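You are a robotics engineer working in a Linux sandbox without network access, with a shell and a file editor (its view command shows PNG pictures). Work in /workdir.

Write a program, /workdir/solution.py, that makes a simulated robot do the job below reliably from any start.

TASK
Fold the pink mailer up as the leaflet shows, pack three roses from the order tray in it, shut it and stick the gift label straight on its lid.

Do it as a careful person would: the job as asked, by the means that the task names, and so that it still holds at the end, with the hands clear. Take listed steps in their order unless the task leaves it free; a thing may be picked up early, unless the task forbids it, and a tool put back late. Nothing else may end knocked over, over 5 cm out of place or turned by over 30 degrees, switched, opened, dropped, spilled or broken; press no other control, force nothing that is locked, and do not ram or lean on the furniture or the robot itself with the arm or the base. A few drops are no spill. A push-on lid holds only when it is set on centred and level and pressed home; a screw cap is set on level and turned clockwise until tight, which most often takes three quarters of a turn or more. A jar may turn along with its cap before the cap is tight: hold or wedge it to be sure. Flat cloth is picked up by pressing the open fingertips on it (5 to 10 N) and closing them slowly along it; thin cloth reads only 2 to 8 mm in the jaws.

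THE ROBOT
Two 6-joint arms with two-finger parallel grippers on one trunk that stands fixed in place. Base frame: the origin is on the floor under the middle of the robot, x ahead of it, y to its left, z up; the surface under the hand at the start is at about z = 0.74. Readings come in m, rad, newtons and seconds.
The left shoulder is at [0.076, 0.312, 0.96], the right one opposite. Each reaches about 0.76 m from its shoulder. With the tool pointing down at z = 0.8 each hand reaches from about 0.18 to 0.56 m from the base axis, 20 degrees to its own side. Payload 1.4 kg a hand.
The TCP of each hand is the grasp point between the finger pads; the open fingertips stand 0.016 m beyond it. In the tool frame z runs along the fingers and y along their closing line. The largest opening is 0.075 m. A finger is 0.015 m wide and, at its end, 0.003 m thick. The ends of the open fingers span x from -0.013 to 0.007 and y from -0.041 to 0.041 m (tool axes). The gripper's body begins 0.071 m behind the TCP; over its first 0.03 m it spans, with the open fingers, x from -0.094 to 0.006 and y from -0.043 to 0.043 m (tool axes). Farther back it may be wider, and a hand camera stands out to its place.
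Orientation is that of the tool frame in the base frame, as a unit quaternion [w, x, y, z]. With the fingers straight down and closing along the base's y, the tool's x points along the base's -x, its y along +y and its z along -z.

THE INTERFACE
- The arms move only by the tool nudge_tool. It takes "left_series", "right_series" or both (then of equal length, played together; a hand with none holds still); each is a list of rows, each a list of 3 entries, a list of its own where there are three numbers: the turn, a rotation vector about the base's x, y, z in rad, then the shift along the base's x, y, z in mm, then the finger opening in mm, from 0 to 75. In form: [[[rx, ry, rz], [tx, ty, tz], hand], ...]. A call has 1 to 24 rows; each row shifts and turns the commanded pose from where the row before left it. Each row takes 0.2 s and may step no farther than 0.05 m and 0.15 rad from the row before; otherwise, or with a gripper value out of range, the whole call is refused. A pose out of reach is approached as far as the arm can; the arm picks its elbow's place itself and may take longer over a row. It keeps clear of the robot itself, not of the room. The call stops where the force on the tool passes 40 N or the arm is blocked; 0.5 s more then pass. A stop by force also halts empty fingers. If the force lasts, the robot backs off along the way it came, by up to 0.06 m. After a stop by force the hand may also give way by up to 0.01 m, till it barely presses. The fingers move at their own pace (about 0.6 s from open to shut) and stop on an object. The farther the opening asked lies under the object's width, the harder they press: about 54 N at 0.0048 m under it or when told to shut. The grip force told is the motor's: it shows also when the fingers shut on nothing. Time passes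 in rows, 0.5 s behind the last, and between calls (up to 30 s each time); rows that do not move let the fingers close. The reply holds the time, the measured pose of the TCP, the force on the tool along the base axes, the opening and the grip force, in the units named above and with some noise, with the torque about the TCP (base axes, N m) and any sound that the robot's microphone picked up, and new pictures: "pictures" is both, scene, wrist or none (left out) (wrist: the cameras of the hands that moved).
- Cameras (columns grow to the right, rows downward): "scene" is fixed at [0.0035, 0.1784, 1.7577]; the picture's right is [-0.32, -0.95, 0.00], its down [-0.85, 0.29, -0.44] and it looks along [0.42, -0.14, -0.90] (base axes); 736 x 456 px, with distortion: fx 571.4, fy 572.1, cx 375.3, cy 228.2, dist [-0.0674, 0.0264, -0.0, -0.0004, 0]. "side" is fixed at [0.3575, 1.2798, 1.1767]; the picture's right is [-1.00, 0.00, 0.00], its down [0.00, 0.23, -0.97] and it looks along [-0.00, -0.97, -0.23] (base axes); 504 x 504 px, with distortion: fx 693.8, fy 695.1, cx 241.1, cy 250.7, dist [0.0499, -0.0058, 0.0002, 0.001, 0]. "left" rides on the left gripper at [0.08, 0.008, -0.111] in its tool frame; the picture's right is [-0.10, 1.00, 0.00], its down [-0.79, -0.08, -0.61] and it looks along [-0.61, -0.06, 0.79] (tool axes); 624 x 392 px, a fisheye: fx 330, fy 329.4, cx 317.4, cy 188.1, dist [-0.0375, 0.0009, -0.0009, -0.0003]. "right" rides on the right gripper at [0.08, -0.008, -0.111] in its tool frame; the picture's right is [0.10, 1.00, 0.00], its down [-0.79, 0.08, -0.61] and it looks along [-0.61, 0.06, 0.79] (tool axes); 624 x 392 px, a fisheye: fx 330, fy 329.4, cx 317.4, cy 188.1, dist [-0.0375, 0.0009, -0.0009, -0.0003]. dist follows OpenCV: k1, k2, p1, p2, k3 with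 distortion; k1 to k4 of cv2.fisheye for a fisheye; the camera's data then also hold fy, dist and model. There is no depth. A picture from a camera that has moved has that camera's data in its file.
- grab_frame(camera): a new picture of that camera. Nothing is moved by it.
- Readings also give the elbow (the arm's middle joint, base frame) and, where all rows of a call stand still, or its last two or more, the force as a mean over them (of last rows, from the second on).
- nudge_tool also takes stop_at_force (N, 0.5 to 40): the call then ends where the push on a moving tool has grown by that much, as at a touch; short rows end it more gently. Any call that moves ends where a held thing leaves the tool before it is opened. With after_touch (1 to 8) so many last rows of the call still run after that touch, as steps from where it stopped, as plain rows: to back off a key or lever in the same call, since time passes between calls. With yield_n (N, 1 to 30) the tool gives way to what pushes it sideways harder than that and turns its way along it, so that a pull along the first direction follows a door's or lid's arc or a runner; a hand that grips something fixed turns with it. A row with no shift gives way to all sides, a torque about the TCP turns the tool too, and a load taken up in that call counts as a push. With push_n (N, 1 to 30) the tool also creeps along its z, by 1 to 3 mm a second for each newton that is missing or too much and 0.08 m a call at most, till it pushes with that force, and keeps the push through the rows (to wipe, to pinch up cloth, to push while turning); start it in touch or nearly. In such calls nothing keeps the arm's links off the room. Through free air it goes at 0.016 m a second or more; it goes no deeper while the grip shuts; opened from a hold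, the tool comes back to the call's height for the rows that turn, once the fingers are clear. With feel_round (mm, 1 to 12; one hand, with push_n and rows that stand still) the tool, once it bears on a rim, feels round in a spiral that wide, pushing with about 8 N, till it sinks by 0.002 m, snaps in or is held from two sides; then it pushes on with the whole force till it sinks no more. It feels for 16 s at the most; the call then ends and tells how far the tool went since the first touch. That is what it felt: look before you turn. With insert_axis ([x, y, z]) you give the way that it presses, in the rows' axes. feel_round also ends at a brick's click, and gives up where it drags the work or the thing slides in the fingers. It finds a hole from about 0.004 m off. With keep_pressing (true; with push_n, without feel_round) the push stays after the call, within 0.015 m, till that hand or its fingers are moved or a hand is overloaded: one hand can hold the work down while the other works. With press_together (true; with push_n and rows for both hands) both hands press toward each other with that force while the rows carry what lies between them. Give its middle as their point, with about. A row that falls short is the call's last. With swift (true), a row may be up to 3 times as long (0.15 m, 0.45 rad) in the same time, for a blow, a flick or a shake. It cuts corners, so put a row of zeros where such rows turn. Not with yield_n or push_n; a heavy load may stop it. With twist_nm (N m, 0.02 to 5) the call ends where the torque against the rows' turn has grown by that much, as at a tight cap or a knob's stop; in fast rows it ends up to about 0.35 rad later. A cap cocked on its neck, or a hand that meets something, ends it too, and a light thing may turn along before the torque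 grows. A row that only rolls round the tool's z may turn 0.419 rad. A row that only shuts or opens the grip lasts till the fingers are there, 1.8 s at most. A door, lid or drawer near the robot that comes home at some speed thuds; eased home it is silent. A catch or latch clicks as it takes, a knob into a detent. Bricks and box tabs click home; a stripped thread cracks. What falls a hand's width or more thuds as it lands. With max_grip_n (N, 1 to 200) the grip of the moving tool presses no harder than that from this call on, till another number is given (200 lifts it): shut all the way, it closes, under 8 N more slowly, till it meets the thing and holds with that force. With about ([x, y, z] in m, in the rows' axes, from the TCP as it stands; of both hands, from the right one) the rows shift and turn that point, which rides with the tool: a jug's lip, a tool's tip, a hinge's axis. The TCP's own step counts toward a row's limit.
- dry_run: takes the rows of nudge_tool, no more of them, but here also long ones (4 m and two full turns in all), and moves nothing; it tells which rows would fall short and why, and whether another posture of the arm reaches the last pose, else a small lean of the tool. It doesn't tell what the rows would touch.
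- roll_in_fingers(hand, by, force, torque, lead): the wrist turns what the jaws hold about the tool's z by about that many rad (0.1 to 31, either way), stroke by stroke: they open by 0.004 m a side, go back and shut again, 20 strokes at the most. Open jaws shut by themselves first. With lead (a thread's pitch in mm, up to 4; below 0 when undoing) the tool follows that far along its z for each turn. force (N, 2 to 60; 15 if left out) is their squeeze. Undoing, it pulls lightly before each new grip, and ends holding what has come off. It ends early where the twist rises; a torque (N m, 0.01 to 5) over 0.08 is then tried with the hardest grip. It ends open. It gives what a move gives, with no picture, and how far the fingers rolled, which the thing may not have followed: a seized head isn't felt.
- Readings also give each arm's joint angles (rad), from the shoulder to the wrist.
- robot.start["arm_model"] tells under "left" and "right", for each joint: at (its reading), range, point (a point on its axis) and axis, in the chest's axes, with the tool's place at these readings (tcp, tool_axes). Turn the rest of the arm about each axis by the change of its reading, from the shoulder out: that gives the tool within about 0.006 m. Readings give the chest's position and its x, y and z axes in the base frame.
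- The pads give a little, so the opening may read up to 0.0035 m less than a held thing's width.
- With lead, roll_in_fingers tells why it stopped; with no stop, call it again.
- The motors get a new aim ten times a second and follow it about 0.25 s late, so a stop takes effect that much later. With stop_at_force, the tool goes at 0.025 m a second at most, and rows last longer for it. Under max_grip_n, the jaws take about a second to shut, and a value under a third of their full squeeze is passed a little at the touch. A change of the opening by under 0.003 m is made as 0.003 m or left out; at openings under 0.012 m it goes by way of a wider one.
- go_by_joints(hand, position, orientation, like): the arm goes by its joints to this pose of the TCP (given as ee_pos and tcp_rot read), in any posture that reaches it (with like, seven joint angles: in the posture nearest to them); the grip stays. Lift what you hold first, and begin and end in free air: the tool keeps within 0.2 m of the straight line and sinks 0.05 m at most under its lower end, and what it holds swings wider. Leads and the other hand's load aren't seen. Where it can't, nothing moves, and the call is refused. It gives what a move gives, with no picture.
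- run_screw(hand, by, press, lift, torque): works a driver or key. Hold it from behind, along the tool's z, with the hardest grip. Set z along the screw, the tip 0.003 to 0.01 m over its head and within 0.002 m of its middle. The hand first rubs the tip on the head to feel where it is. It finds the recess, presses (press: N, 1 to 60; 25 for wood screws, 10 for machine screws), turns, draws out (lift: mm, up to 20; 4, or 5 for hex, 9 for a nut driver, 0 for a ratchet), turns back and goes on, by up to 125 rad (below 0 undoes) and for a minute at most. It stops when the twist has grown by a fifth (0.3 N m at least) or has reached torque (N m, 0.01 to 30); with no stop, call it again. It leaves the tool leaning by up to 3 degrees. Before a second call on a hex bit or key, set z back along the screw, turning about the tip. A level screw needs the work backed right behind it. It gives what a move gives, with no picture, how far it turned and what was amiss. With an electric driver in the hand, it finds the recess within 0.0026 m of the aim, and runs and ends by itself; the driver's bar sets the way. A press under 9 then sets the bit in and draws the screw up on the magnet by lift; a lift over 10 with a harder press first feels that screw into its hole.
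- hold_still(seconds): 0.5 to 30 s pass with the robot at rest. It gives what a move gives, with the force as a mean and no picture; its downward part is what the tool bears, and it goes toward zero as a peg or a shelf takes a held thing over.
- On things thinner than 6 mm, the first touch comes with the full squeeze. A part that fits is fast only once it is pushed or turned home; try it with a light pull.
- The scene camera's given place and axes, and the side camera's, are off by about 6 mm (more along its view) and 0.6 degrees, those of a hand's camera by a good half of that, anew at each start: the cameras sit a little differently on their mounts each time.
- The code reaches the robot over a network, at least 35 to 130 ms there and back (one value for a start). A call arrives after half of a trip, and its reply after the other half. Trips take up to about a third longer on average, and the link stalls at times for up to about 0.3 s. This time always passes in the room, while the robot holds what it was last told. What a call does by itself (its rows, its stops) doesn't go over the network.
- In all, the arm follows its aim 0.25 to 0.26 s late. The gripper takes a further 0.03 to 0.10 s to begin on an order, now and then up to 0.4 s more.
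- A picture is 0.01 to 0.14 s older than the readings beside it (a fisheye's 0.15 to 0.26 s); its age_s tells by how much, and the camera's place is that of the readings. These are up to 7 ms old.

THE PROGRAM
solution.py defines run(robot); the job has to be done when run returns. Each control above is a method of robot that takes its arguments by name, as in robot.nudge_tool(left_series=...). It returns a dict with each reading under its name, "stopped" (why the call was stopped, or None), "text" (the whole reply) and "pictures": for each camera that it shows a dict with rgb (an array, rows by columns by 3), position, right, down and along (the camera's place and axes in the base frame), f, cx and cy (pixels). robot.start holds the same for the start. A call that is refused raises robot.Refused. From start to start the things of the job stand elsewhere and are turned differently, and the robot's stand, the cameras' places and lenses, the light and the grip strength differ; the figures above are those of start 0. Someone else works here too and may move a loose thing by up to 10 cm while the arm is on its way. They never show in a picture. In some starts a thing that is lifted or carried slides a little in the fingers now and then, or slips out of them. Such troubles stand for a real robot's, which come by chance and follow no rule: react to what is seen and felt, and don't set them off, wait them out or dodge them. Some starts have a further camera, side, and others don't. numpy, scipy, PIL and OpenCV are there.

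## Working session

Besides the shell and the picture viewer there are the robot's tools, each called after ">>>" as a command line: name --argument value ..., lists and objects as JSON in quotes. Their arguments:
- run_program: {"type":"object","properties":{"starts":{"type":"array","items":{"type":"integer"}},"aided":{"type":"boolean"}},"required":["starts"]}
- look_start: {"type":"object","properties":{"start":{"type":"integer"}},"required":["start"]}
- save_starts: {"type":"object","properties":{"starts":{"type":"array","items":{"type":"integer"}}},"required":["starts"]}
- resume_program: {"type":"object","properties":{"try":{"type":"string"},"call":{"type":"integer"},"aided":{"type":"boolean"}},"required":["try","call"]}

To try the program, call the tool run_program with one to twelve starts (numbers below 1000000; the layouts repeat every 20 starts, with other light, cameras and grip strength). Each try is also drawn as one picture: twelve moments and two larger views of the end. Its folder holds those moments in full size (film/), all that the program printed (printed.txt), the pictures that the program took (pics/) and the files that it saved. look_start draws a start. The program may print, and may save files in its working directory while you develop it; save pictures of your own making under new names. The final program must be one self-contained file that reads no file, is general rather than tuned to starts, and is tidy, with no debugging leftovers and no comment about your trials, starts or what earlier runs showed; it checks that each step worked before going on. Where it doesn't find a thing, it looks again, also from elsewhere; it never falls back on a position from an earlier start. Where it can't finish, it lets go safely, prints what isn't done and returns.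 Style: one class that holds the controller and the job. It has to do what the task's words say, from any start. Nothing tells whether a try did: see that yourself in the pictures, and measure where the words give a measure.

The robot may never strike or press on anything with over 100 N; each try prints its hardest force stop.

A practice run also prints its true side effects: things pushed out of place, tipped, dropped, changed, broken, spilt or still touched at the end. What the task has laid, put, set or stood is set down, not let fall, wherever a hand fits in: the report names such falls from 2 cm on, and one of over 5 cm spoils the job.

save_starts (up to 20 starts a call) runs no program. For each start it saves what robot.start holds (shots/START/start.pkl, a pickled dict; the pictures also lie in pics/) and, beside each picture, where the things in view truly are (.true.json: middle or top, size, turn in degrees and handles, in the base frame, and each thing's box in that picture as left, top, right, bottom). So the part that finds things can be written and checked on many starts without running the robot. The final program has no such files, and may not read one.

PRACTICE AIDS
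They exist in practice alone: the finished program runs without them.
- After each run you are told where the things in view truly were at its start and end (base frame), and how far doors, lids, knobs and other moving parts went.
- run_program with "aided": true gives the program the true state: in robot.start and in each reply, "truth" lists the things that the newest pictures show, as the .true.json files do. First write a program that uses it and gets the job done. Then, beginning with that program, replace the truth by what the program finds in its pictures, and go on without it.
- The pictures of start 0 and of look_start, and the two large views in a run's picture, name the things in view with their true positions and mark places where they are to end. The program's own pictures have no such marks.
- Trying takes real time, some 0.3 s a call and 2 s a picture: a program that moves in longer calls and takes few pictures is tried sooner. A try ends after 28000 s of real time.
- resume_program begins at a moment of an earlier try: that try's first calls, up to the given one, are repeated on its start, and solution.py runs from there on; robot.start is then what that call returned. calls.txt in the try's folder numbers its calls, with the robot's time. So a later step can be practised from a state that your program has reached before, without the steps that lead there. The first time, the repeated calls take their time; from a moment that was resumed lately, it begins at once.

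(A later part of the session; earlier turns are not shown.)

```bash
cd /workdir && cat src/a_head.py
```

```text
"""Folds the pink mailer, packs three roses in it, shuts it and sticks the gift label on its lid.

Poses of the robot are in metres in the base frame. Places on the mailer are in millimetres in its own frame:
u toward the lid, v to the left, z up from the table. Angles of creases and of the hands are in degrees.
A hand's side is +1 (left) or -1 (right); its moves are written for the left hand and mirrored for the right.
"""
import re
from collections import namedtuple
from itertools import product

import cv2
import numpy as np
from scipy.optimize import least_squares
from scipy.spatial.distance import cdist
from scipy.spatial.transform import Rotation

LEFT, RIGHT = 1, -1
FRONT, BACK = -1, 1
NAME = {LEFT: 'left', RIGHT: 'right'}
TABLE = 0.74

# The arm: joint ranges, motor stiffness, give behind the encoders, and the tool and camera on the wrist.
DOWN = np.diag([-1., 1., -1.])
TOOL = np.array([0.044, 0., 0.1663])
JOINT_LOW = np.array([-2.5, -1.535, 0.45, -1.535, -1.535, -2.059])
JOINT_HIGH = np.array([2.5, 2.059, 3.054, 1.535, 1.535, 2.059])
STIFFNESS = np.array([80., 80., 80., 10., 10., 10.])
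GIVE = np.array([.0005, .0006, .0006, .004, .005, .004])
USUAL_JOINTS, USUAL_LOAD = np.array([0, .7, 1.3, 1.1, 0, 0]), np.array([0, 8, 4.7, .4, 0, 0])
# How far each joint trails its command (usual value, spread): always, by friction, both with the load, by posture.
LAG = np.c_[np.zeros(6), [.006, .02, .015, .013, .01, .01], np.zeros(6), .09 / STIFFNESS, np.zeros(6)]
LAG_SPREAD = np.c_[[.008] * 6, [.005] * 6, .15 / STIFFNESS, .05 / STIFFNESS, [.004, .01, .01, .02, .01, .004]]
# Errors of the readings (usual value, spread): joint offsets, camera mount, sag, backlash, gains, stand.
ERROR = np.r_[np.zeros(18), -3.8e-3, -1.8e-3, -.7e-3, -1.2e-3, -1e-3, -1.4e-3, np.zeros(5), -.005, np.zeros(5)]
ERROR_SPREAD = np.r_[.01, .02, .02, .04, .025, .025, [.003] * 3, [.005] * 3, 1e-5, .002, .002, .01, .02, 1e-5,
                     [.001] * 6, [.004] * 6, [.007] * 3, .02, .02]
# The hand as balls (x, y, height over the fingertips, radius; mm): one finger, with its pad at y = 0, and the rest.
FINGER = np.vstack([np.linspace((3, 1.5, 2, 2), (-7, 13, 66, 13), 8), np.linspace((-3, 1.5, 2, 2), (-38, 8, 42, 8), 7),
                    [(-55, 10, 55, 10), (-76, 13, 70, 13)]])
HAND = np.array([*product((-81, -56, -32, -7), (-30, 0, 30), (88,), (13,)), *product((-44,), (0,), (125, 155, 190), (32,)),
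                 (85, 0, 130, 21), (50, 0, 135, 12), (20, 0, 135, 12)])
# Room that a thing takes up: its middle, its axes and its half sizes.
Block = namedtuple('Block', 'middle axes half')
TRUNK = Block(np.array([-0.1, 0., 0.4]), np.eye(3), np.array([0.26, 0.45, 0.445]))

# The mailer's panels: the panel it hangs on, the way it points when flat, and its crease's distance that way.
CREASES = {('wall', FRONT): ('base', (-1, 0), 54.), ('wall', BACK): ('base', (1, 0), 54.),
           'lid': (('wall', BACK), (1, 0), 111.3), 'tuck': ('lid', (1, 0), 215.5)}
for _side in (LEFT, RIGHT):
    CREASES.update({('ear', FRONT, _side): (('wall', FRONT), (0, _side), 85.),
                    ('ear', BACK, _side): (('wall', BACK), (0, _side), 85.),
                    ('outer', _side): ('base', (0, _side), 88.3),
                    ('top', _side): (('outer', _side), (0, _side), 145.3),
                    ('inner', _side): (('top', _side), (0, _side), 152.1),
                    ('wing', _side): ('lid', (0, _side), 76.4)})
# Their outlines on the flat blank: the left halves of the middle panels, and the panels on the left.
HALVES = {'base': [(-54, 88.3), (54, 88.3)], ('wall', BACK): [(54, 85), (111.3, 85)],
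          ('wall', FRONT): [(-101, 4), (-110.7, 11), (-110.7, 85), (-54, 85)], 'lid': [(111.3, 76.4), (215.5, 76.4)],
          'tuck': [(215.5, 73), (247, 72), (256, 69), (263, 62), (266.5, 52)]}
OUTLINE = {panel: np.array(half + [(u, -v) for u, v in half[::-1]]) for panel, half in HALVES.items()}
for _side in (LEFT, RIGHT):
    _ear = [(56.5, 85), (60, 134.5), (92, 134.5), (107, 110), (109, 85)]
    for _panel, _corners in {('ear', BACK): _ear, ('ear', FRONT): [(-u, v) for u, v in _ear[::-1]],
                             ('outer',): [(-55, 88.3), (-55, 145.3), (55, 145.3), (55, 88.3)],
                             ('top',): [(-51, 145.3), (-51, 152.1), (51, 152.1), (51, 145.3)],
                             ('inner',): [(-51, 152.1), (-48.5, 207), (48.5, 207), (51, 152.1)],
                             ('wing',): [(113, 76.4), (121, 96), (136, 111), (158, 125), (192, 125), (207, 76.4)]}.items():
        OUTLINE[(*_panel, _side)] = np.array(_corners[::_side]) * [1., _side]

# The left half of the flat blank's rim, and the sides of the slots in it, each with the card on its right.
RIM = [[(-110.7, 11), (-110.7, 85), (-109, 85), (-107, 110), (-92, 134.5), (-60, 134.5), (-55, 134.5), (-55, 145.3),
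        (-51, 145.3), (-51, 152), (-48.5, 207), (48.5, 207), (51, 152), (51, 145.3), (55, 145.3), (55, 134.5),
        (60, 134.5), (92, 134.5), (107, 110), (109, 85), (114, 82), (121, 96), (136, 111), (158, 125), (192, 125),
        (207, 78), (215.5, 77.5), (215.5, 73), (247, 72), (256, 69), (263, 62), (266.5, 52), (266.5, 0)],
       [(17, 79.2), (39, 79.2)], [(39, 83.8), (17, 83.8)], [(-39, 79.2), (-17, 79.2)], [(-17, 83.8), (-39, 83.8)]]
LABEL_HEIGHT = 0.075

# A picture with its camera's data, and where that camera truly is.
View = namedtuple('View', 'picture position axes')
# A point of a hand's path: where the fingertip is, the tool's axes, the opening, the force that it exerts,
# which fingertip is meant (+1 or -1 along the tool's y, 0 for their middle), and the mm per row on the way there.
Way = namedtuple('Way', 'point axes gap force finger speed')


class Packer:
    """The controller and the job."""

    class Failed(Exception):
        """A step could not be done."""

    def __init__(self, robot):
        self.robot = robot
        self.reply = robot.start
        self.error = {side: ERROR.copy() for side in NAME}
        self.random = np.random.default_rng(0)
        self.lag, self.rests = {side: LAG.copy() for side in NAME}, {side: [] for side in NAME}
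        self.command, self.aim, self.heading, self.way, self.opening = {}, {}, {}, {}, {}
        for side in NAME:
            self.opening[side] = self.gap(side)
            self.resync(side)
        self.origin, self.yaw = np.array([0., 0., TABLE]), 0.
        self.fold = dict.fromkeys([*CREASES, 'tilt', 'lift'], 0.)
        self.things = {'trunk': TRUNK}
        self.clicks = 0
        self.scene_camera = self.label = None
        self.roses = []

    # ------------------------------------------------------------------ kinematics

    @staticmethod
    def rot(axis, angle):
        """Rotations by these angles (rad) about the axis of that index."""
        turn, a, b = np.zeros((*np.shape(angle), 3, 3)), (axis + 1) % 3, (axis + 2) % 3
        turn[..., axis, axis] = 1
        turn[..., a, a] = turn[..., b, b] = np.cos(angle)
        turn[..., a, b], turn[..., b, a] = -np.sin(angle), np.sin(angle)
        return turn

    @staticmethod
    def unit(degrees):
        return np.cos(np.radians(degrees)), np.sin(np.radians(degrees))

    @staticmethod
    def matrix(vector):
        return cv2.Rodrigues(np.array(vector, float))[0]

    @staticmethod
    def vector(matrix):
        return Rotation.from_matrix(matrix).as_rotvec()

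    @staticmethod
    def shoulder(side):
        return np.array([0.06, 0.3 * side, 0.96])

    def chain(self, side, q):
        """The TCP, the tool's axes, and each joint's axis and a point on it, for one or many postures."""
        turn, lift, bend, pitch, yaw, roll = np.moveaxis(q, -1, 0)
        turn = self.rot(2, turn)
        pitch = turn @ self.rot(1, lift + bend + pitch - np.pi)
        upper = self.shoulder(side) + turn @ [0.02, 0, 0]
        elbow = upper + turn @ self.rot(1, lift) @ [0, 0, 0.264]
        fore = elbow + turn @ self.rot(1, lift + bend - np.pi / 2) @ [0.245, 0, 0.06]
        wrist = fore - 0.074 * pitch[..., 2]
        axes = pitch @ self.rot(0, yaw) @ self.rot(2, roll) @ DOWN
        return (wrist + axes @ TOOL, axes, np.stack([turn[..., 2], *[turn[..., 1]] * 3, pitch[..., 0], -axes[..., 2]], -2),
                np.stack([0 * upper + self.shoulder(side), upper, elbow, fore, wrist, wrist], -2))

    def solve(self, side, tcp, axes):
        """Joint angles for poses of the TCP (any leading dimensions); a stretched elbow where out of reach."""
        wrist = tcp - axes @ TOOL - self.shoulder(side)
        turn = np.arctan2(wrist[..., 1], wrist[..., 0])
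        c, s = np.cos(turn)[..., None], np.sin(turn)[..., None]
        m = axes @ DOWN
        ahead, across = c * m[..., 0, :] + s * m[..., 1, :], c * m[..., 1, :] - s * m[..., 0, :]
        pitch = np.arctan2(ahead[..., 2], m[..., 2, 2])
        x = np.hypot(wrist[..., 0], wrist[..., 1]) - 0.02 + 0.074 * np.sin(pitch)
        z = wrist[..., 2] + 0.074 * np.cos(pitch)
        upper, fore = 0.264, np.hypot(0.245, 0.06)
        bend = np.arccos(np.clip((x * x + z * z - upper ** 2 - fore ** 2) / (2 * upper * fore), -1, 1))
        lift = np.arctan2(x, z) - np.arctan2(fore * np.sin(bend), upper + fore * np.cos(bend))
        elbow = bend + np.arctan2(0.06, 0.245)
        return np.stack([turn, lift, elbow, pitch + np.pi - lift - elbow, -np.arcsin(np.clip(across[..., 2], -1, 1)),
                         np.arctan2(across[..., 0], across[..., 1])], -1)

    def jacobian(self, side, q):
        tcp, _, axis, point = self.chain(side, q)
        return np.hstack([np.cross(axis, tcp - point), axis]).T

    def weight(self, side, q):
        """Torque of the arm's weight about each joint."""
        _, axes, axis, p = self.chain(side, q)
        middle = np.array([p[0], (p[1] + p[2]) / 2, (p[2] + p[3]) / 2, 0.2 * p[3] + 0.8 * p[4], p[4],
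                           p[4] + axes @ [0.01, 0, 0.08]])
        mass = np.array([0, 1.47, 0.98, 0.47, 0.4, 0.6])[:, None]
        lever = np.cumsum((mass * middle)[::-1], 0)[::-1] - np.cumsum(mass[::-1], 0)[::-1] * p
        return 9.81 * (axis[:, 1] * lever[:, 0] - axis[:, 0] * lever[:, 1])

    def lag_terms(self, side, q, heading):
        load = self.weight(side, q)
        return np.c_[np.ones(6), heading * np.ones(6), load - USUAL_LOAD, heading * (np.abs(load) - USUAL_LOAD),
                     q - USUAL_JOINTS]

    def trail(self, side, q, heading):
        """How far the joints stay behind their commands when they last went this way (+1 or -1)."""
        return (self.lag_terms(side, q, heading) * self.lag[side]).sum(1)

    def learn_lag(self, side):
        """Fits the joints' lag anew to where the arm has lately come to rest in free air."""
        q = self.joints(side)
        self.rests[side].append((self.lag_terms(side, q, self.heading[side]), self.solve(side, *self.command[side]) - q))
        terms, lags = map(np.array, zip(*self.rests[side]))
        trust = 0.98 ** np.arange(len(lags))[::-1, None] * np.abs(terms[..., 1]) / 0.004
        for j in range(6):
            rows = np.vstack([terms[:, j] * trust[:, j, None], np.diag(1 / LAG_SPREAD[j])])
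            self.lag[side][j] = np.linalg.lstsq(rows, np.r_[lags[:, j] * trust[:, j], LAG[j] / LAG_SPREAD[j]], None)[0]

    def true_tool(self, side, q, heading, error):
        """Where the tool truly is at these readings."""
        q = (q + error[:6] + error[12:18] * self.weight(side, q) + error[18:24] * heading
             + error[24:30] * (q - USUAL_JOINTS))
        tcp, axes = self.chain(side, q)[:2]
        tilt = self.rot(0, error[33]) @ self.rot(1, error[34])
        return tilt @ (tcp - self.shoulder(side)) + self.shoulder(side) + error[30:33], tilt @ axes

    def true_camera(self, side, q, heading, error):
        tcp, axes = self.true_tool(side, q, heading, error)
        mount = self.rot(2, np.pi / 2 + 0.0982 * side) @ self.rot(0, -0.6593)
        return tcp + axes @ (error[6:9] + [0.08, 0.008 * side, -0.1107]), axes @ self.matrix(error[9:12]) @ mount

    def joints_for(self, side, tcp, axes, heading):
        """The readings at which the tool truly has this pose."""
        ask, ask_axes = tcp, axes
        for _ in range(3):
            got, got_axes = self.true_tool(side, self.solve(side, ask, ask_axes), heading, self.error[side])
            ask, ask_axes = ask + tcp - got, axes @ got_axes.T @ ask_axes
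        return self.solve(side, ask, ask_axes)

    # ------------------------------------------------------------------ readings

    def joints(self, side):
        r = self.reply[NAME[side] + '_joint angles']
        return np.array([-side * r[0], r[1], r[3], r[4], side * (r[5] - np.pi / 2), side * r[6]])

    def gap(self, side):
        return self.reply[NAME[side] + '_finger_gap'] * 1000

    def reading(self, side):
        """The joints' angles and their commands."""
        return self.joints(side), self.solve(side, *self.command[side])

    def strain(self, side, q, command):
        """The joint angles less what the load bends them by, and where each joint stands in its play."""
        ahead, behind = self.trail(side, q, 1), self.trail(side, q, -1)
        lag, friction = command - q - (ahead + behind) / 2, np.maximum(0.6 * (ahead - behind), 0.003)
        heading = np.clip(lag / friction, -1, 1)
        return q - (lag - heading * friction) * STIFFNESS * GIVE, heading

    def tool(self, side):
        return self.true_tool(side, *self.strain(side, *self.reading(side)), self.error[side])

    def tip(self, side):
        """Where the working fingertip is, in the mailer's frame."""
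        tcp, axes = self.tool(side)
        return self.to_mailer(tcp + axes @ [0, self.way[side].finger * self.gap(side) / 2000, 0.016])

    def to_base(self, point):
        return self.origin + np.asarray(point, float) @ self.rot(2, self.yaw).T / 1000

    def to_mailer(self, point):
        return (point - self.origin) @ self.rot(2, self.yaw) * 1000

    # ------------------------------------------------------------------ motion

    def at(self, side, point, turn=(0, 0, 0), gap=0, force=(0, 0, 0), finger=0, speed=30):
        """A Way in the mailer's frame; turn is the hand's spin and its lean toward +u and toward its own side."""
        frame, mirror = self.rot(2, self.yaw), np.array([1., side, 1.])
        spin, back, out = np.radians(turn)
        axes = frame @ self.matrix([-side * out, back, 0]) @ self.rot(2, side * spin) @ DOWN
        return Way(self.to_base(mirror * point), axes, gap, frame @ (mirror * force), side * finger, speed)

    @staticmethod
    def tcp(way):
        return way.point - way.axes @ [0, way.finger * way.gap / 2000, 0.016]

    def turned(self, way, axis, angle, pivot):
        """This Way, turned about an axis of the mailer's frame through the pivot."""
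        frame = self.rot(2, self.yaw)
        turn, pivot = frame @ self.rot(axis, np.radians(angle)) @ frame.T, self.to_base(pivot)
        return way._replace(point=pivot + turn @ (way.point - pivot), axes=turn @ way.axes, force=turn @ way.force)

    @staticmethod
    def eased(way, rise=0., speed=6):
        """This Way without its force, and higher by so many mm."""
        return way._replace(point=way.point + [0, 0, rise / 1000], force=np.zeros(3), speed=speed)

    def resync(self, side):
        """Takes the measured pose as the commanded one, as the robot does at the start and after a stop."""
        q = self.joints(side)
        self.command[side] = (np.array(self.reply[NAME[side] + '_ee_pos']), self.chain(side, q)[1])
        self.aim[side], self.heading[side] = q, np.zeros(6)
        self.restart_path(side)

    def restart_path(self, side):
        tcp, axes = self.true_tool(side, self.aim[side], self.heading[side], self.error[side])
        self.way[side] = Way(tcp + 0.016 * axes[:, 2], axes, self.opening[side], np.zeros(3), 0, 30)

    def between(self, a, b, share):
        point, gap, force, finger = (x + (y - x) * share for x, y in
                                     ((a.point, b.point), (a.gap, b.gap), (a.force, b.force), (a.finger, b.finger)))
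        return Way(point, self.matrix(self.vector(b.axes @ a.axes.T) * share) @ a.axes, gap, force, finger, b.speed)

    def row_count(self, a, b):
        turn = np.linalg.norm(self.vector(b.axes @ a.axes.T))
        return int(np.ceil(max(np.linalg.norm(b.point - a.point) * 1000 / b.speed, turn / min(0.13, 0.015 * b.speed),
                               np.linalg.norm(b.force - a.force) / 3, 0.1)))

    def sample(self, paths):
        """Cuts the hands' paths into rows that are played together, easing into the last point."""
        steps, last = [], dict(self.way)
        legs = max(map(len, paths.values()))
        for k in range(legs):
            goal = {side: path[min(k, len(path) - 1)] for side, path in paths.items()}
            count = max(self.row_count(last[side], goal[side]) for side in paths)
            shares = np.arange(1., count + 1)
            if k == legs - 1 and count > 1 and max(way.speed for way in goal.values()) > 8:
                shares = np.r_[shares[:-1], count - 0.45, count - 0.15, count]
            steps += [{side: self.between(last[side], goal[side], share / count) for side in paths}
                      for share in shares]
            last = goal
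        return steps

    def within_reach(self, side, way):
        """This Way, with the hand leaned and spun as far as the joints' ranges make it necessary."""
        for _ in range(60):
            q = self.solve(side, self.tcp(way), way.axes)
            read = q - self.error[side][:6]
            over = read - np.clip(read, JOINT_LOW + 0.03, JOINT_HIGH - 0.03)
            if not over.any():
                break
            lean = -0.02 * np.sign(1 if over[2] < 0 else over[3]) * np.array([-np.sin(q[0]), np.cos(q[0]), 0])
            way = way._replace(axes=self.matrix(lean) @ way.axes @ self.rot(2, 0.02 * np.sign(over[5])))
        return way

    def drive(self, side, way, state, final):
        """The command that puts the soft arm on this Way: led by the joints' friction and by the force asked."""
        aim, heading, _, opening, _ = state
        way = self.within_reach(side, way)
        if abs(way.gap - opening) >= 3 and (way.gap >= 12 or way.gap == 0 or final):
            opening = way.gap
        arm = way.point - self.tcp(way)
        q = self.joints_for(side, way.point - arm, way.axes, heading)
        new_heading = np.clip(heading + (q - aim) / 0.002, -1, 1)
        q = q - self.error[side][18:24] * (new_heading - heading)
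        torque = self.jacobian(side, q).T @ np.r_[way.force, np.cross(arm, way.force)]
        lead = self.trail(side, q, new_heading) + torque * (1 / STIFFNESS + GIVE)
        command = self.chain(side, np.clip(q + lead, JOINT_LOW + 0.01, JOINT_HIGH - 0.01))[:2]
        return q, new_heading, command, opening, way

    def rows_for(self, steps):
        """The rows of nudge_tool for these steps, with the step's number and the hands' state after each row."""
        state = {side: (self.aim[side], self.heading[side], self.command[side], self.opening[side], self.way[side])
                 for side in steps[0]}
        rows = []
        for number, step in enumerate(steps):
            new = {side: self.drive(side, way, state[side], way.gap == steps[-1][side].gap)
                   for side, way in step.items()}
            shift = {side: new[side][2][0] - state[side][2][0] for side in step}
            turn = {side: self.vector(new[side][2][1] @ state[side][2][1].T) for side in step}
            parts = int(np.ceil(max(max(np.linalg.norm(shift[side]) / 0.049, np.linalg.norm(turn[side]) / 0.148, 0.1)
                                    for side in step)))
            for share in np.arange(1, parts + 1) / parts:
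                row, after = {}, {}
                for side in step:
                    tcp, axes = state[side][2]
                    command = (tcp + shift[side] * share, self.matrix(turn[side] * share) @ axes)
                    row[side] = [(turn[side] / parts).tolist(), (shift[side] * 1000 / parts).tolist(),
                                 float(np.clip(new[side][3], 0, 75))]
                    after[side] = (*new[side][:2], command, *new[side][3:])
                rows.append((row, number, after))
            state = new
        return rows

    def move(self, paths, hold=0, **options):
        """Plays the paths ({side: Ways}) together. Card that slides out of the fingers does not end them."""
        steps = self.sample(paths)
        steps += steps[-1:] * hold
        rows = self.rows_for(steps)
        while rows:
            batch, rows = rows[:24], rows[24:]
            resting = {side: self.way[side] for side in NAME if side not in paths}
            self.reply = self.robot.nudge_tool(
                **{NAME[side] + '_series': [row[side] for row, _, _ in batch] for side in steps[0]}, **options)
            self.clicks += self.reply['text'].count('click')
            for side, state in batch[-1][2].items():
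                self.aim[side], self.heading[side], self.command[side], self.opening[side], self.way[side] = state
            stop = self.reply['stopped']
            if stop:
                for side in NAME:
                    self.resync(side)
                if 'left the tool' not in stop:
                    raise self.Failed('the arm met something')
                row = min(int((re.findall(r'row (\d+)', stop) or [24])[0]), len(batch))
                steps = [{**resting, **step} for step in steps[batch[row - 1][1]:]]
                rows = self.rows_for(steps)

    def go(self, side, *ways, **options):
        self.move({side: list(ways)}, **options)
```

```bash
cd /workdir && cat src/b_room.py
```

```text
    # ------------------------------------------------------------------ the mailer's shape

    def frame(self, panel, fold):
        """Rotation and shift that take a panel from the flat blank to its place at these crease angles."""
        if panel == 'base':
            turn, pivot = self.rot(1, np.radians(fold['tilt'])), np.array([54, 0, 1.5])
            return turn, pivot - turn @ pivot + [0, 0, fold['lift']]
        parent, (u, v), distance = CREASES[panel]
        turn, pivot = self.rot(abs(u), np.radians(fold[panel]) * (v - u)), np.array([u * distance, v * distance, 1.5])
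        outer_turn, outer_shift = self.frame(parent, fold)
        return outer_turn @ turn, outer_turn @ (pivot - turn @ pivot) + outer_shift

    def spot(self, panel, point, changed=None):
        """Where a point of the flat blank is, with some creases at other angles than now."""
        turn, shift = self.frame(panel, {**self.fold, **(changed or {})})
        return np.asarray(point, float) @ turn.T + shift

    def panel_block(self, panel):
        low, high = np.r_[OUTLINE[panel].min(0), 0], np.r_[OUTLINE[panel].max(0), 3]
        return Block(self.to_base(self.spot(panel, (low + high) / 2)),
                     self.rot(2, self.yaw) @ self.frame(panel, self.fold)[0], (high - low) / 2000)

    # ------------------------------------------------------------------ room to move

    def reach(self, side, tcp, axes):
        """The joint angles for poses of the TCP, and by how many mm (or half degrees) they are within reach."""
        q = self.solve(side, tcp, axes)
        miss = np.linalg.norm(self.chain(side, q)[0] - tcp, axis=-1)
        read = q - self.error[side][:6]
        return q, 115 * np.minimum(read - JOINT_LOW, JOINT_HIGH - read).min(-1) - 1000 * miss

    def balls(self, side, q, gap):
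        """Middles and radii of balls that fill the fingers, the hand and the forearm, for one or many postures."""
        tcp, axes, axis, point = self.chain(side, q)
        finger = FINGER + [0, gap / 2, 0, 0]
        hand = np.vstack([finger, finger * [1, -1, 1, 1], HAND]) / 1000
        parts = [tcp[..., None, :] + (hand[:, :3] * [1, 1, -1] + [0, 0, 0.016]) @ np.swapaxes(axes, -1, -2),
                 (point + 0.065 * axis)[..., 4:5, :], np.linspace(point[..., 3, :], point[..., 2, :], 6, axis=-2)]
        return np.concatenate(parts, -2), np.r_[hand[:, 3], [0.038] * 7]

    def balls_at(self, side, way):
        return self.balls(side, self.solve(side, self.tcp(way), way.axes), way.gap)

    @staticmethod
    def off_blocks(balls, blocks):
        """The least distance (mm) of the balls from these Blocks; negative inside."""
        least = np.inf
        for middle, axes, half in blocks:
            x, y, z = np.abs(axes.T @ (balls[0].reshape(-1, 3) - middle).T) - half[:, None]
            outside = np.sqrt(np.maximum(x, 0) ** 2 + np.maximum(y, 0) ** 2 + np.maximum(z, 0) ** 2)
            least = np.minimum(least, outside + np.minimum(np.maximum(np.maximum(x, y), z), 0))
        return 1000 * (least.reshape(balls[0].shape[:-1]) - balls[1]).min(-1)

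    @staticmethod
    def apart(balls, others):
        least = (cdist(balls[0].reshape(-1, 3), others[0]) - others[1]).min(1)
        return 1000 * (least.reshape(balls[0].shape[:-1]) - balls[1]).min(-1)

    def clearance(self, side, q, gap):
        """How far (mm) the arm is, in these postures, from the table, the things, the mailer and the other arm."""
        balls = self.balls(side, q, gap)
        return np.min([self.off_blocks(balls, [*self.things.values(), *map(self.panel_block, OUTLINE)]),
                       1000 * (balls[0][..., 2] - balls[1] - TABLE).min(-1),
                       self.apart(balls, self.balls_at(-side, self.way[-side])) - 10], 0)

    def search(self, cost, guess, spread, rounds=4, count=60):
        """The values near the guess with the least cost, by ever narrower random draws."""
        best = np.array(guess, float)
        for scale in 0.6 ** np.arange(rounds):
            draws = np.vstack([best, best + self.random.normal(size=(count, len(best))) * spread * scale])
            best = draws[np.argmin(cost(draws))]
        return best

    def route(self, side, start, goal, gap):
        """Joint angles at the corners of a path between two postures that keeps well clear of everything."""
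        tcp, axes = self.chain(side, np.array([start, goal]))[:2]

        def corners(draws):
            share, shift = np.clip(draws[:, :2, None], 0, 1), draws[:, 2:].reshape(-1, 2, 3)
            place, turn = self.chain(side, start + share * (goal - start))[:2]
            middle = np.clip(self.solve(side, place + shift, turn), JOINT_LOW + 0.1, JOINT_HIGH - 0.1)
            return np.concatenate([0 * middle[:, :1] + start, middle, 0 * middle[:, :1] + goal], 1)

        def cost(draws):
            q = corners(draws)
            room = self.clearance(side, np.linspace(q[:, :-1], q[:, 1:], 25)[1::2], gap)
            length = np.linalg.norm(np.diff(q, axis=1) * [400, 400, 300, 200, 200, 60], axis=2)
            return (length * (1 + np.exp(np.minimum((24 - room) / 4, 12 - room / 4))).mean(0)).sum(1)
        straight = np.r_[1 / 3, 2 / 3, np.zeros(6)]
        if self.clearance(side, np.linspace(start, goal, 30), gap).min() > 25:
            return corners(straight[None])[0]
        guesses = np.array([straight] + [np.r_[0, 1, ([0, side * out, up] - back * axes[..., 2]).ravel()]
                                         for back, up, out in product((0, .04, .09), (0, .04, .09, .16), (0, .06, .13))])
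        best = self.search(cost, guesses[np.argmin(cost(guesses))], np.r_[.2, .2, [.03] * 6], count=30)
        return corners(best[None])[0]

    def travel(self, side, way, hold=2):
        """Takes a hand through free air to this Way."""
        way = self.within_reach(side, way)
        start, goal = (self.solve(side, self.tcp(end), end.axes) for end in (self.way[side], way))
        corners, ways = self.route(side, start, goal, max(way.gap, self.way[side].gap)), []
        for a, b in zip(corners, corners[1:]):
            for tcp, axes in zip(*self.chain(side, np.linspace(a, b, int(np.abs(b - a).max() / 0.25) + 2)[1:])[:2]):
                ways.append(Way(tcp + 0.016 * axes[:, 2], axes, way.gap, np.zeros(3), 0, 35))
        ways[0] = ways[0]._replace(gap=self.way[side].gap)
        self.go(side, *ways[:-1], way._replace(speed=30), hold=hold)
        if np.abs(goal - start).max() > 0.15:
            self.learn_lag(side)
```

```bash
cd /workdir && cat src/c_see.py
```

```text
    # ------------------------------------------------------------------ pictures

    def scene_view(self):
        picture = self.robot.grab_frame(camera='scene')['pictures']['scene']
        given = picture['position'], np.transpose([picture['right'], picture['down'], picture['along']])
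        return View(picture, *(self.scene_camera or given))

    def hand_view(self, side):
        self.reply = self.robot.grab_frame(camera=NAME[side])
        return View(self.reply['pictures'][NAME[side]],
                    *self.true_camera(side, *self.strain(side, *self.reading(side)), self.error[side]))

    @staticmethod
    def project(view, points):
        picture, d = view.picture, view.picture['dist']
        x, y, z = np.moveaxis((points - view.position) @ view.axes, -1, 0)
        if picture['model'] == 'fisheye':
            r = np.hypot(x, y) + 1e-12
            angle = np.arctan2(r, z)
            scale = angle * np.polyval([*d[3::-1], 1], np.minimum(angle, 1.5) ** 2) / r
            x, y = x * scale, y * scale
        else:
            x, y = x / z, y / z
            r2 = x * x + y * y
            scale = np.polyval([d[4], d[1], d[0], 1], r2) + 2 * (d[2] * y + d[3] * x)
            x, y = x * scale + d[3] * r2, y * scale + d[2] * r2
        return np.stack([picture['f'] * x + picture['cx'], picture['fy'] * y + picture['cy']], -1)

    @staticmethod
    def colours(view, pixels):
        """The picture's colours at a grid of pixels; black outside it."""
        return cv2.remap(view.picture['rgb'].astype(np.float32), pixels.astype(np.float32), None, cv2.INTER_LINEAR)

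    @staticmethod
    def tints(rgb):
        """Where colours are those of the card, the roses, the tray, or grey, and how bright they are."""
        r, g, b = np.moveaxis(np.log(rgb + np.float32(4)), -1, 0)
        flush = r - g + 0.65 * (b - g)
        return {'pink': (flush > 0.19) & (r - g > 0.14) & (r - g < 0.75) & (b - g > -0.08), 'red': flush > 0.85,
                'teal': (r - g < -0.4) & (g > 3), 'grey': (np.abs(flush) < 0.19) & (r - b < 0.3), 'bright': b}

    def from_above(self, view, height, middle=(0.55, 0), half=(0.45, 0.75), step=0.004):
        """A grid on the level plane at this height over the table, and the tints seen there."""
        x, y = np.meshgrid(*(np.arange(-h, h, step) + m for m, h in zip(middle, half)))
        points = np.dstack([x, y, 0 * x + TABLE + height])
        return points, self.tints(self.colours(view, self.project(view, points)))

    def match(self, plan, pattern, yaws):
        """The score, place and yaw at which a pattern fits a view from above best.

        The pattern lists a tint, a weight and outlines (mm); each entry adds the tint's weighted mean within them.
        """
        points, tints = plan
        step, best = 1000 * (points[0, 1, 0] - points[0, 0, 0]), (-np.inf,)
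        size = int(max(np.linalg.norm(np.vstack(outlines), axis=1).max() for _, _, outlines in pattern) / step) + 2
        for yaw in np.radians(yaws):
            kernels = dict.fromkeys((tint for tint, _, _ in pattern), 0)
            for tint, weight, outlines in pattern:
                mask = np.zeros((2 * size + 1,) * 2, np.float32)
                for outline in outlines:
                    cv2.fillPoly(mask, [np.int32(16 * (outline @ self.rot(2, yaw)[:2, :2].T / step + size))], 1, shift=4)
                kernels[tint] = kernels[tint] + weight * mask / mask.sum()
            score = sum(cv2.filter2D(np.float32(tints[tint]), -1, kernel, borderType=cv2.BORDER_REPLICATE)
                        for tint, kernel in kernels.items())
            if score.max() > best[0]:
                best = score.max(), points.reshape(-1, 3)[score.argmax()], yaw
        return best

    @staticmethod
    def oblong(front, back, half_width, middle=0):
        return np.array([(front, -half_width), (back, -half_width), (back, half_width), (front, half_width)]) + [0, middle]

    # ------------------------------------------------------------------ finding things

    def find_blank(self, view):
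        """Finds the flat blank by its shape."""
        card = list(OUTLINE.values())
        pattern = [('pink', 2.9, card), ('pink', -2.85, [(outline - [50, 0]) * 1.22 + [50, 0] for outline in card])]
        score, place, yaw = self.match(self.from_above(view, 0), pattern, range(-180, 180, 3))
        return (place, yaw) if score > 0.45 else None

    def find_leaflet(self, view):
        """Finds the leaflet's foot; all that is behind its leaning face counts as taken."""
        page, wood = [self.oblong(0, 25, 200)], [self.oblong(-16, 0, 200), *(self.oblong(-16, 25, 20, v) for v in (240, -240))]
        pattern = [('bright', 1, page), ('bright', -1, wood), ('grey', 1, page), ('grey', -2, wood)]
        score, place, yaw = self.match(self.from_above(view, 0, self.origin[:2] + [0.3, 0], (0.3, 0.55)), pattern,
                                       range(-45, 46, 2))
        if score > 0.7:
            axes = self.rot(2, yaw) @ self.rot(1, 0.35)
            self.things['leaflet'] = Block(place + axes @ [0.1, 0, 0.3], axes, np.array([0.1, 0.215, 0.3]))
        return score > 0.7

    def find_tray(self, view):
        pattern = [('teal', 2, [self.oblong(-80, 80, 110)]), ('teal', -1.5, [self.oblong(-100, 100, 130)])]
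        score, place, yaw = self.match(self.from_above(view, 0.01, (0.45, 0), (0.35, 0.7)), pattern, range(0, 180, 3))
        if score > 0.4:
            self.things['tray'] = Block(place - [0, 0, 0.01], self.rot(2, yaw), np.array([0.08, 0.11, 0.014]))
        return score > 0.4

    def find_roses(self, view, middle, half):
        """The places on the table of all that looks like a rose within a square."""
        points, tints = self.from_above(view, 0.035, middle[:2], (half, half), 0.0015)
        red = cv2.morphologyEx(np.uint8(tints['red']), cv2.MORPH_CLOSE, np.ones((5, 5), np.uint8))
        depth = cv2.GaussianBlur(1.5 * cv2.distanceTransform(red, cv2.DIST_L2, 5), (0, 0), 3)
        places = []
        while depth.max() > 9:
            places.append(points.reshape(-1, 3)[depth.argmax()] - [0, 0, 0.035])
            depth[np.linalg.norm((points - places[-1])[..., :2], axis=2) < 0.034] = 0
        return places

    def find_label(self, view, middle=(0.5, 0), half=(0.3, 0.7), step=0.003, yaws=range(-180, 180, 5)):
        """Finds the bright label that stands out over the edge of the dark feeder."""
        label, top = [self.oblong(-37, 37, 25)], [self.oblong(42, 100, 55), *(self.oblong(0, 42, 12, v) for v in (42, -42))]
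        round_it = [self.oblong(-55, -41, 42), *(self.oblong(-41, -18, 7, v) for v in (35, -35))]
        pattern = [('bright', 1, label), ('bright', -0.5, top), ('bright', -0.5, round_it), ('grey', 1, top),
                   ('grey', -0.5, [self.oblong(-90, -60, 90)])]
        score, place, yaw = self.match(self.from_above(view, LABEL_HEIGHT, middle[:2], half, step), pattern, yaws)
        if score > 1.4:
            self.label, axes = (place, yaw), self.rot(2, yaw)
            self.things['feeder'] = Block(place + axes @ [0.045, 0, -LABEL_HEIGHT], axes, np.array([0.06, 0.06, 0.076]))
            self.things['label'] = Block(place, axes, np.array([0.038, 0.025, 0.004]))
        self.last_score = score
        return score > 1.4

    def survey(self, view):
        """Notes where the things round the mailer stand; tells whether all of them were seen."""
        found = [self.find_leaflet(view), self.find_label(view), self.find_tray(view)]
        if found[2]:
            self.note_roses(self.find_roses(view, self.things['tray'].middle, 0.14))
        return all(found)

    def note_roses(self, places):
        self.roses = places
        self.things = {name: block for name, block in self.things.items() if not name.startswith('rose')}
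        for number, place in enumerate(places):
            self.things[f'rose {number}'] = Block(place, np.eye(3), np.array([0.022, 0.022, 0.056]))

    # ------------------------------------------------------------------ calibration on the flat blank

    def rim_points(self):
        """Points along the flat blank's rim, and the way that it runs there with the card on its right."""
        points, ways = [], []
        for line in RIM:
            for a, b in np.stack([line[:-1], line[1:]], 1):
                length = np.linalg.norm(b - a)
                for share in np.linspace(3, length - 3, int(length / 4) * (length > 7)) / length:
                    points += [(*(a + share * (b - a)) * [1, side], 2.5) for side in NAME]
                    ways += [(*(b - a) / length * [side, 1], 0) for side in NAME]
        return self.to_base(points), ways @ self.rot(2, self.yaw).T

    def find_rim(self, view, pixels, outward, reach):
        """Where pink turns to wood on lines across the rim, and whether it does."""
        along = np.arange(-reach - 3, reach + 3.01, 0.5)
        rgb = self.colours(view, pixels[:, None] + outward[:, None] * along[:, None])
        flush, light = rgb @ [1, -2, 1], rgb.sum(-1) + 20
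        drop = sum(flush[:, k:k - 12] - flush[:, k + 4:k - 8] for k in (3, 4, 5)) / 3
        inside = flush[:, :-12] / light[:, :-12]
        score = drop / light[:, :-12] * ((inside > 0.08) & (inside < 0.35) & (light[:, 12:] > 0.33 * light[:, :-12]))
        at = np.clip(np.argmax(score * (1 - 0.3 * np.abs(along[6:-6]) / reach), 1), 1, score.shape[1] - 2)
        each = np.arange(len(pixels))
        before, peak, after = drop[each, at - 1], drop[each, at], drop[each, at + 1]
        offset = along[at + 6] + 0.5 * np.clip(0.5 * (before - after) / np.minimum(before - 2 * peak + after, -1e-6), -1, 1)
        return pixels + outward * offset[:, None], score[each, at] > 0.035

    def place_camera(self, view, reaches, spread=(1, 1)):
        """The View with its camera put where the blank's rim fits the picture, or None."""
        points, ways = self.rim_points()
        change = np.zeros(6)

        def moved(change):
            return View(view.picture, view.position + change[:3], self.matrix(change[3:]) @ view.axes)

        def misses(change):
            pixels = np.sum((self.project(moved(change), points[seen]) - found[seen]) * outward[seen], 1)
            return np.r_[pixels, change / np.repeat(spread, 3)]
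        for reach in reaches:
            pixels = self.project(moved(change), points)
            outward = (self.project(moved(change), points + 1e-4 * ways) - pixels)[:, ::-1] * [1, -1]
            outward /= np.linalg.norm(outward, axis=1)[:, None]
            found, seen = self.find_rim(view, pixels, outward, reach)
            if view.picture['model'] == 'fisheye':
                across, down = (found - [view.picture['cx'], view.picture['cy']]).T
                seen &= (np.abs(across) > 46 + 0.7 * down) & (down < 112)
            fit = least_squares(misses, change, loss='cauchy', f_scale=reach / 5, x_scale=[1, 1, 1, 4, 4, 4])
            change = fit.x
        return moved(change) if seen.sum() > 100 and np.median(np.abs(fit.fun)) < 0.5 else None

    def sighting_ways(self, side, count=16):
        """Poses, as unlike as can be, from which the hand's camera sees the blank; in the order of a short tour."""
        spin, back, out, distance, u, v = self.random.uniform([-2.2, -0.6, -0.5, 0.2, -0.02, -0.05],
                                                              [2.2, 0.5, 0.9, 0.36, 0.06, 0.05], (3000, 6)).T
        axes = self.rot(0, -side * out) @ self.rot(1, back) @ self.rot(2, spin) @ DOWN
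        tcp = self.origin + np.c_[u, v, 0 * u] - axes @ [-0.3, 0, 0.95] * distance[:, None] - axes @ [0.08, 0, -0.111]
        q, spare = self.reach(side, tcp, axes)
        middles, radii = self.balls(side, q, 0)
        usable = np.flatnonzero((spare > 14) & (self.clearance(side, q, 0) > 55)
                                & ((middles[..., 2] - radii).min(1) > TABLE + 0.09))
        gaps = cdist(*[q[usable] * [2, 1.5, 1, 1, 1, 0.7]] * 2)
        chosen = [0]
        while len(chosen) < count:
            chosen.append(gaps[chosen].min(0).argmax())
        return [Way(tcp[k] + 0.016 * axes[k, :, 2], axes[k], 0, np.zeros(3), 0, 30)
                for k in sorted(usable[chosen], key=lambda k: q[k, 5])]

    def fit_errors(self, sights):
        """Fits both arms' errors and the blank's place to the pictures; tells whether they agree."""
        spread = np.r_[ERROR_SPREAD, ERROR_SPREAD, 0.015, 0.015, 0.03]
        for reaches in ((50, 40, 30, 20, 12, 6, 3, 3), (20, 12, 6, 3, 3)):
            placed = []
            for side, reading, picture in sights:
                joints = self.strain(side, *reading)
                view = self.place_camera(View(picture, *self.true_camera(side, *joints, self.error[side])), reaches)
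                if view:
                    placed.append((side, joints, view))

            def unpack(values):
                *errors, shift, yaw = np.split(values * spread, [len(ERROR), -3, -1])
                return dict(zip(NAME, ERROR + errors)), np.r_[shift, 0], yaw[0]

            def misses(values):
                errors, shift, yaw = unpack(values)
                turn, each = self.rot(2, yaw), []
                for side, joints, view in placed:
                    position, axes = self.true_camera(side, *joints, errors[side])
                    ahead = self.origin + shift + turn @ (view.position + 0.2 * view.axes[:, 2] - self.origin)
                    twist = axes @ (turn @ view.axes).T
                    each.append(np.r_[(position + 0.2 * axes[:, 2] - ahead) / 0.0004, twist[[2, 0, 1], [1, 2, 0]] / 0.00175])
                return np.r_[np.ravel(each), values]
            fit = least_squares(misses, np.zeros(len(spread)), max_nfev=4)
            fit = least_squares(misses, fit.x, loss='cauchy', f_scale=3, ftol=1e-3)
            self.error, shift, yaw = unpack(fit.x)
            self.origin, self.yaw = self.origin + shift, self.yaw + yaw
        good = np.abs(fit.fun[:6 * len(placed)]).reshape(-1, 6).max(1) < 5
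        self.last_score = (len(placed), good.sum(), np.std(fit.fun[:6 * len(placed)].reshape(-1, 6)[good]))
        return all(sum(ok for ok, each in zip(good, placed) if each[0] == side) >= 10 for side in NAME)

    def park(self, side):
        """Takes a hand up and out to its side, where it hides nothing from the scene camera."""
        self.travel(side, Way(np.array([0.25, 0.48 * side, TABLE + 0.22]), DOWN, 0, np.zeros(3), 0, 30))

    def calibrate(self):
        """Finds everything, and learns from pictures of the flat blank where the hands and the cameras truly are."""
        for side in NAME:
            self.park(side)
        view = self.scene_view()
        blank = self.find_blank(view)
        if not blank:
            raise self.Failed('the flat mailer is not found')
        self.origin, self.yaw = blank
        self.survey(view)
        sights = []
        for side in NAME:
            for way in self.sighting_ways(side):
                self.travel(side, way, hold=3)
                picture = self.hand_view(side).picture
                sights.append((side, self.reading(side), picture))
            self.park(side)
        if not self.fit_errors(sights):
            raise self.Failed('the pictures of the flat mailer do not agree')
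        for side in NAME:
            self.restart_path(side)
        view = self.place_camera(view, (12, 8, 5, 3, 2, 2), (0.008, 0.012))
        self.scene_camera = view and view[1:]
```

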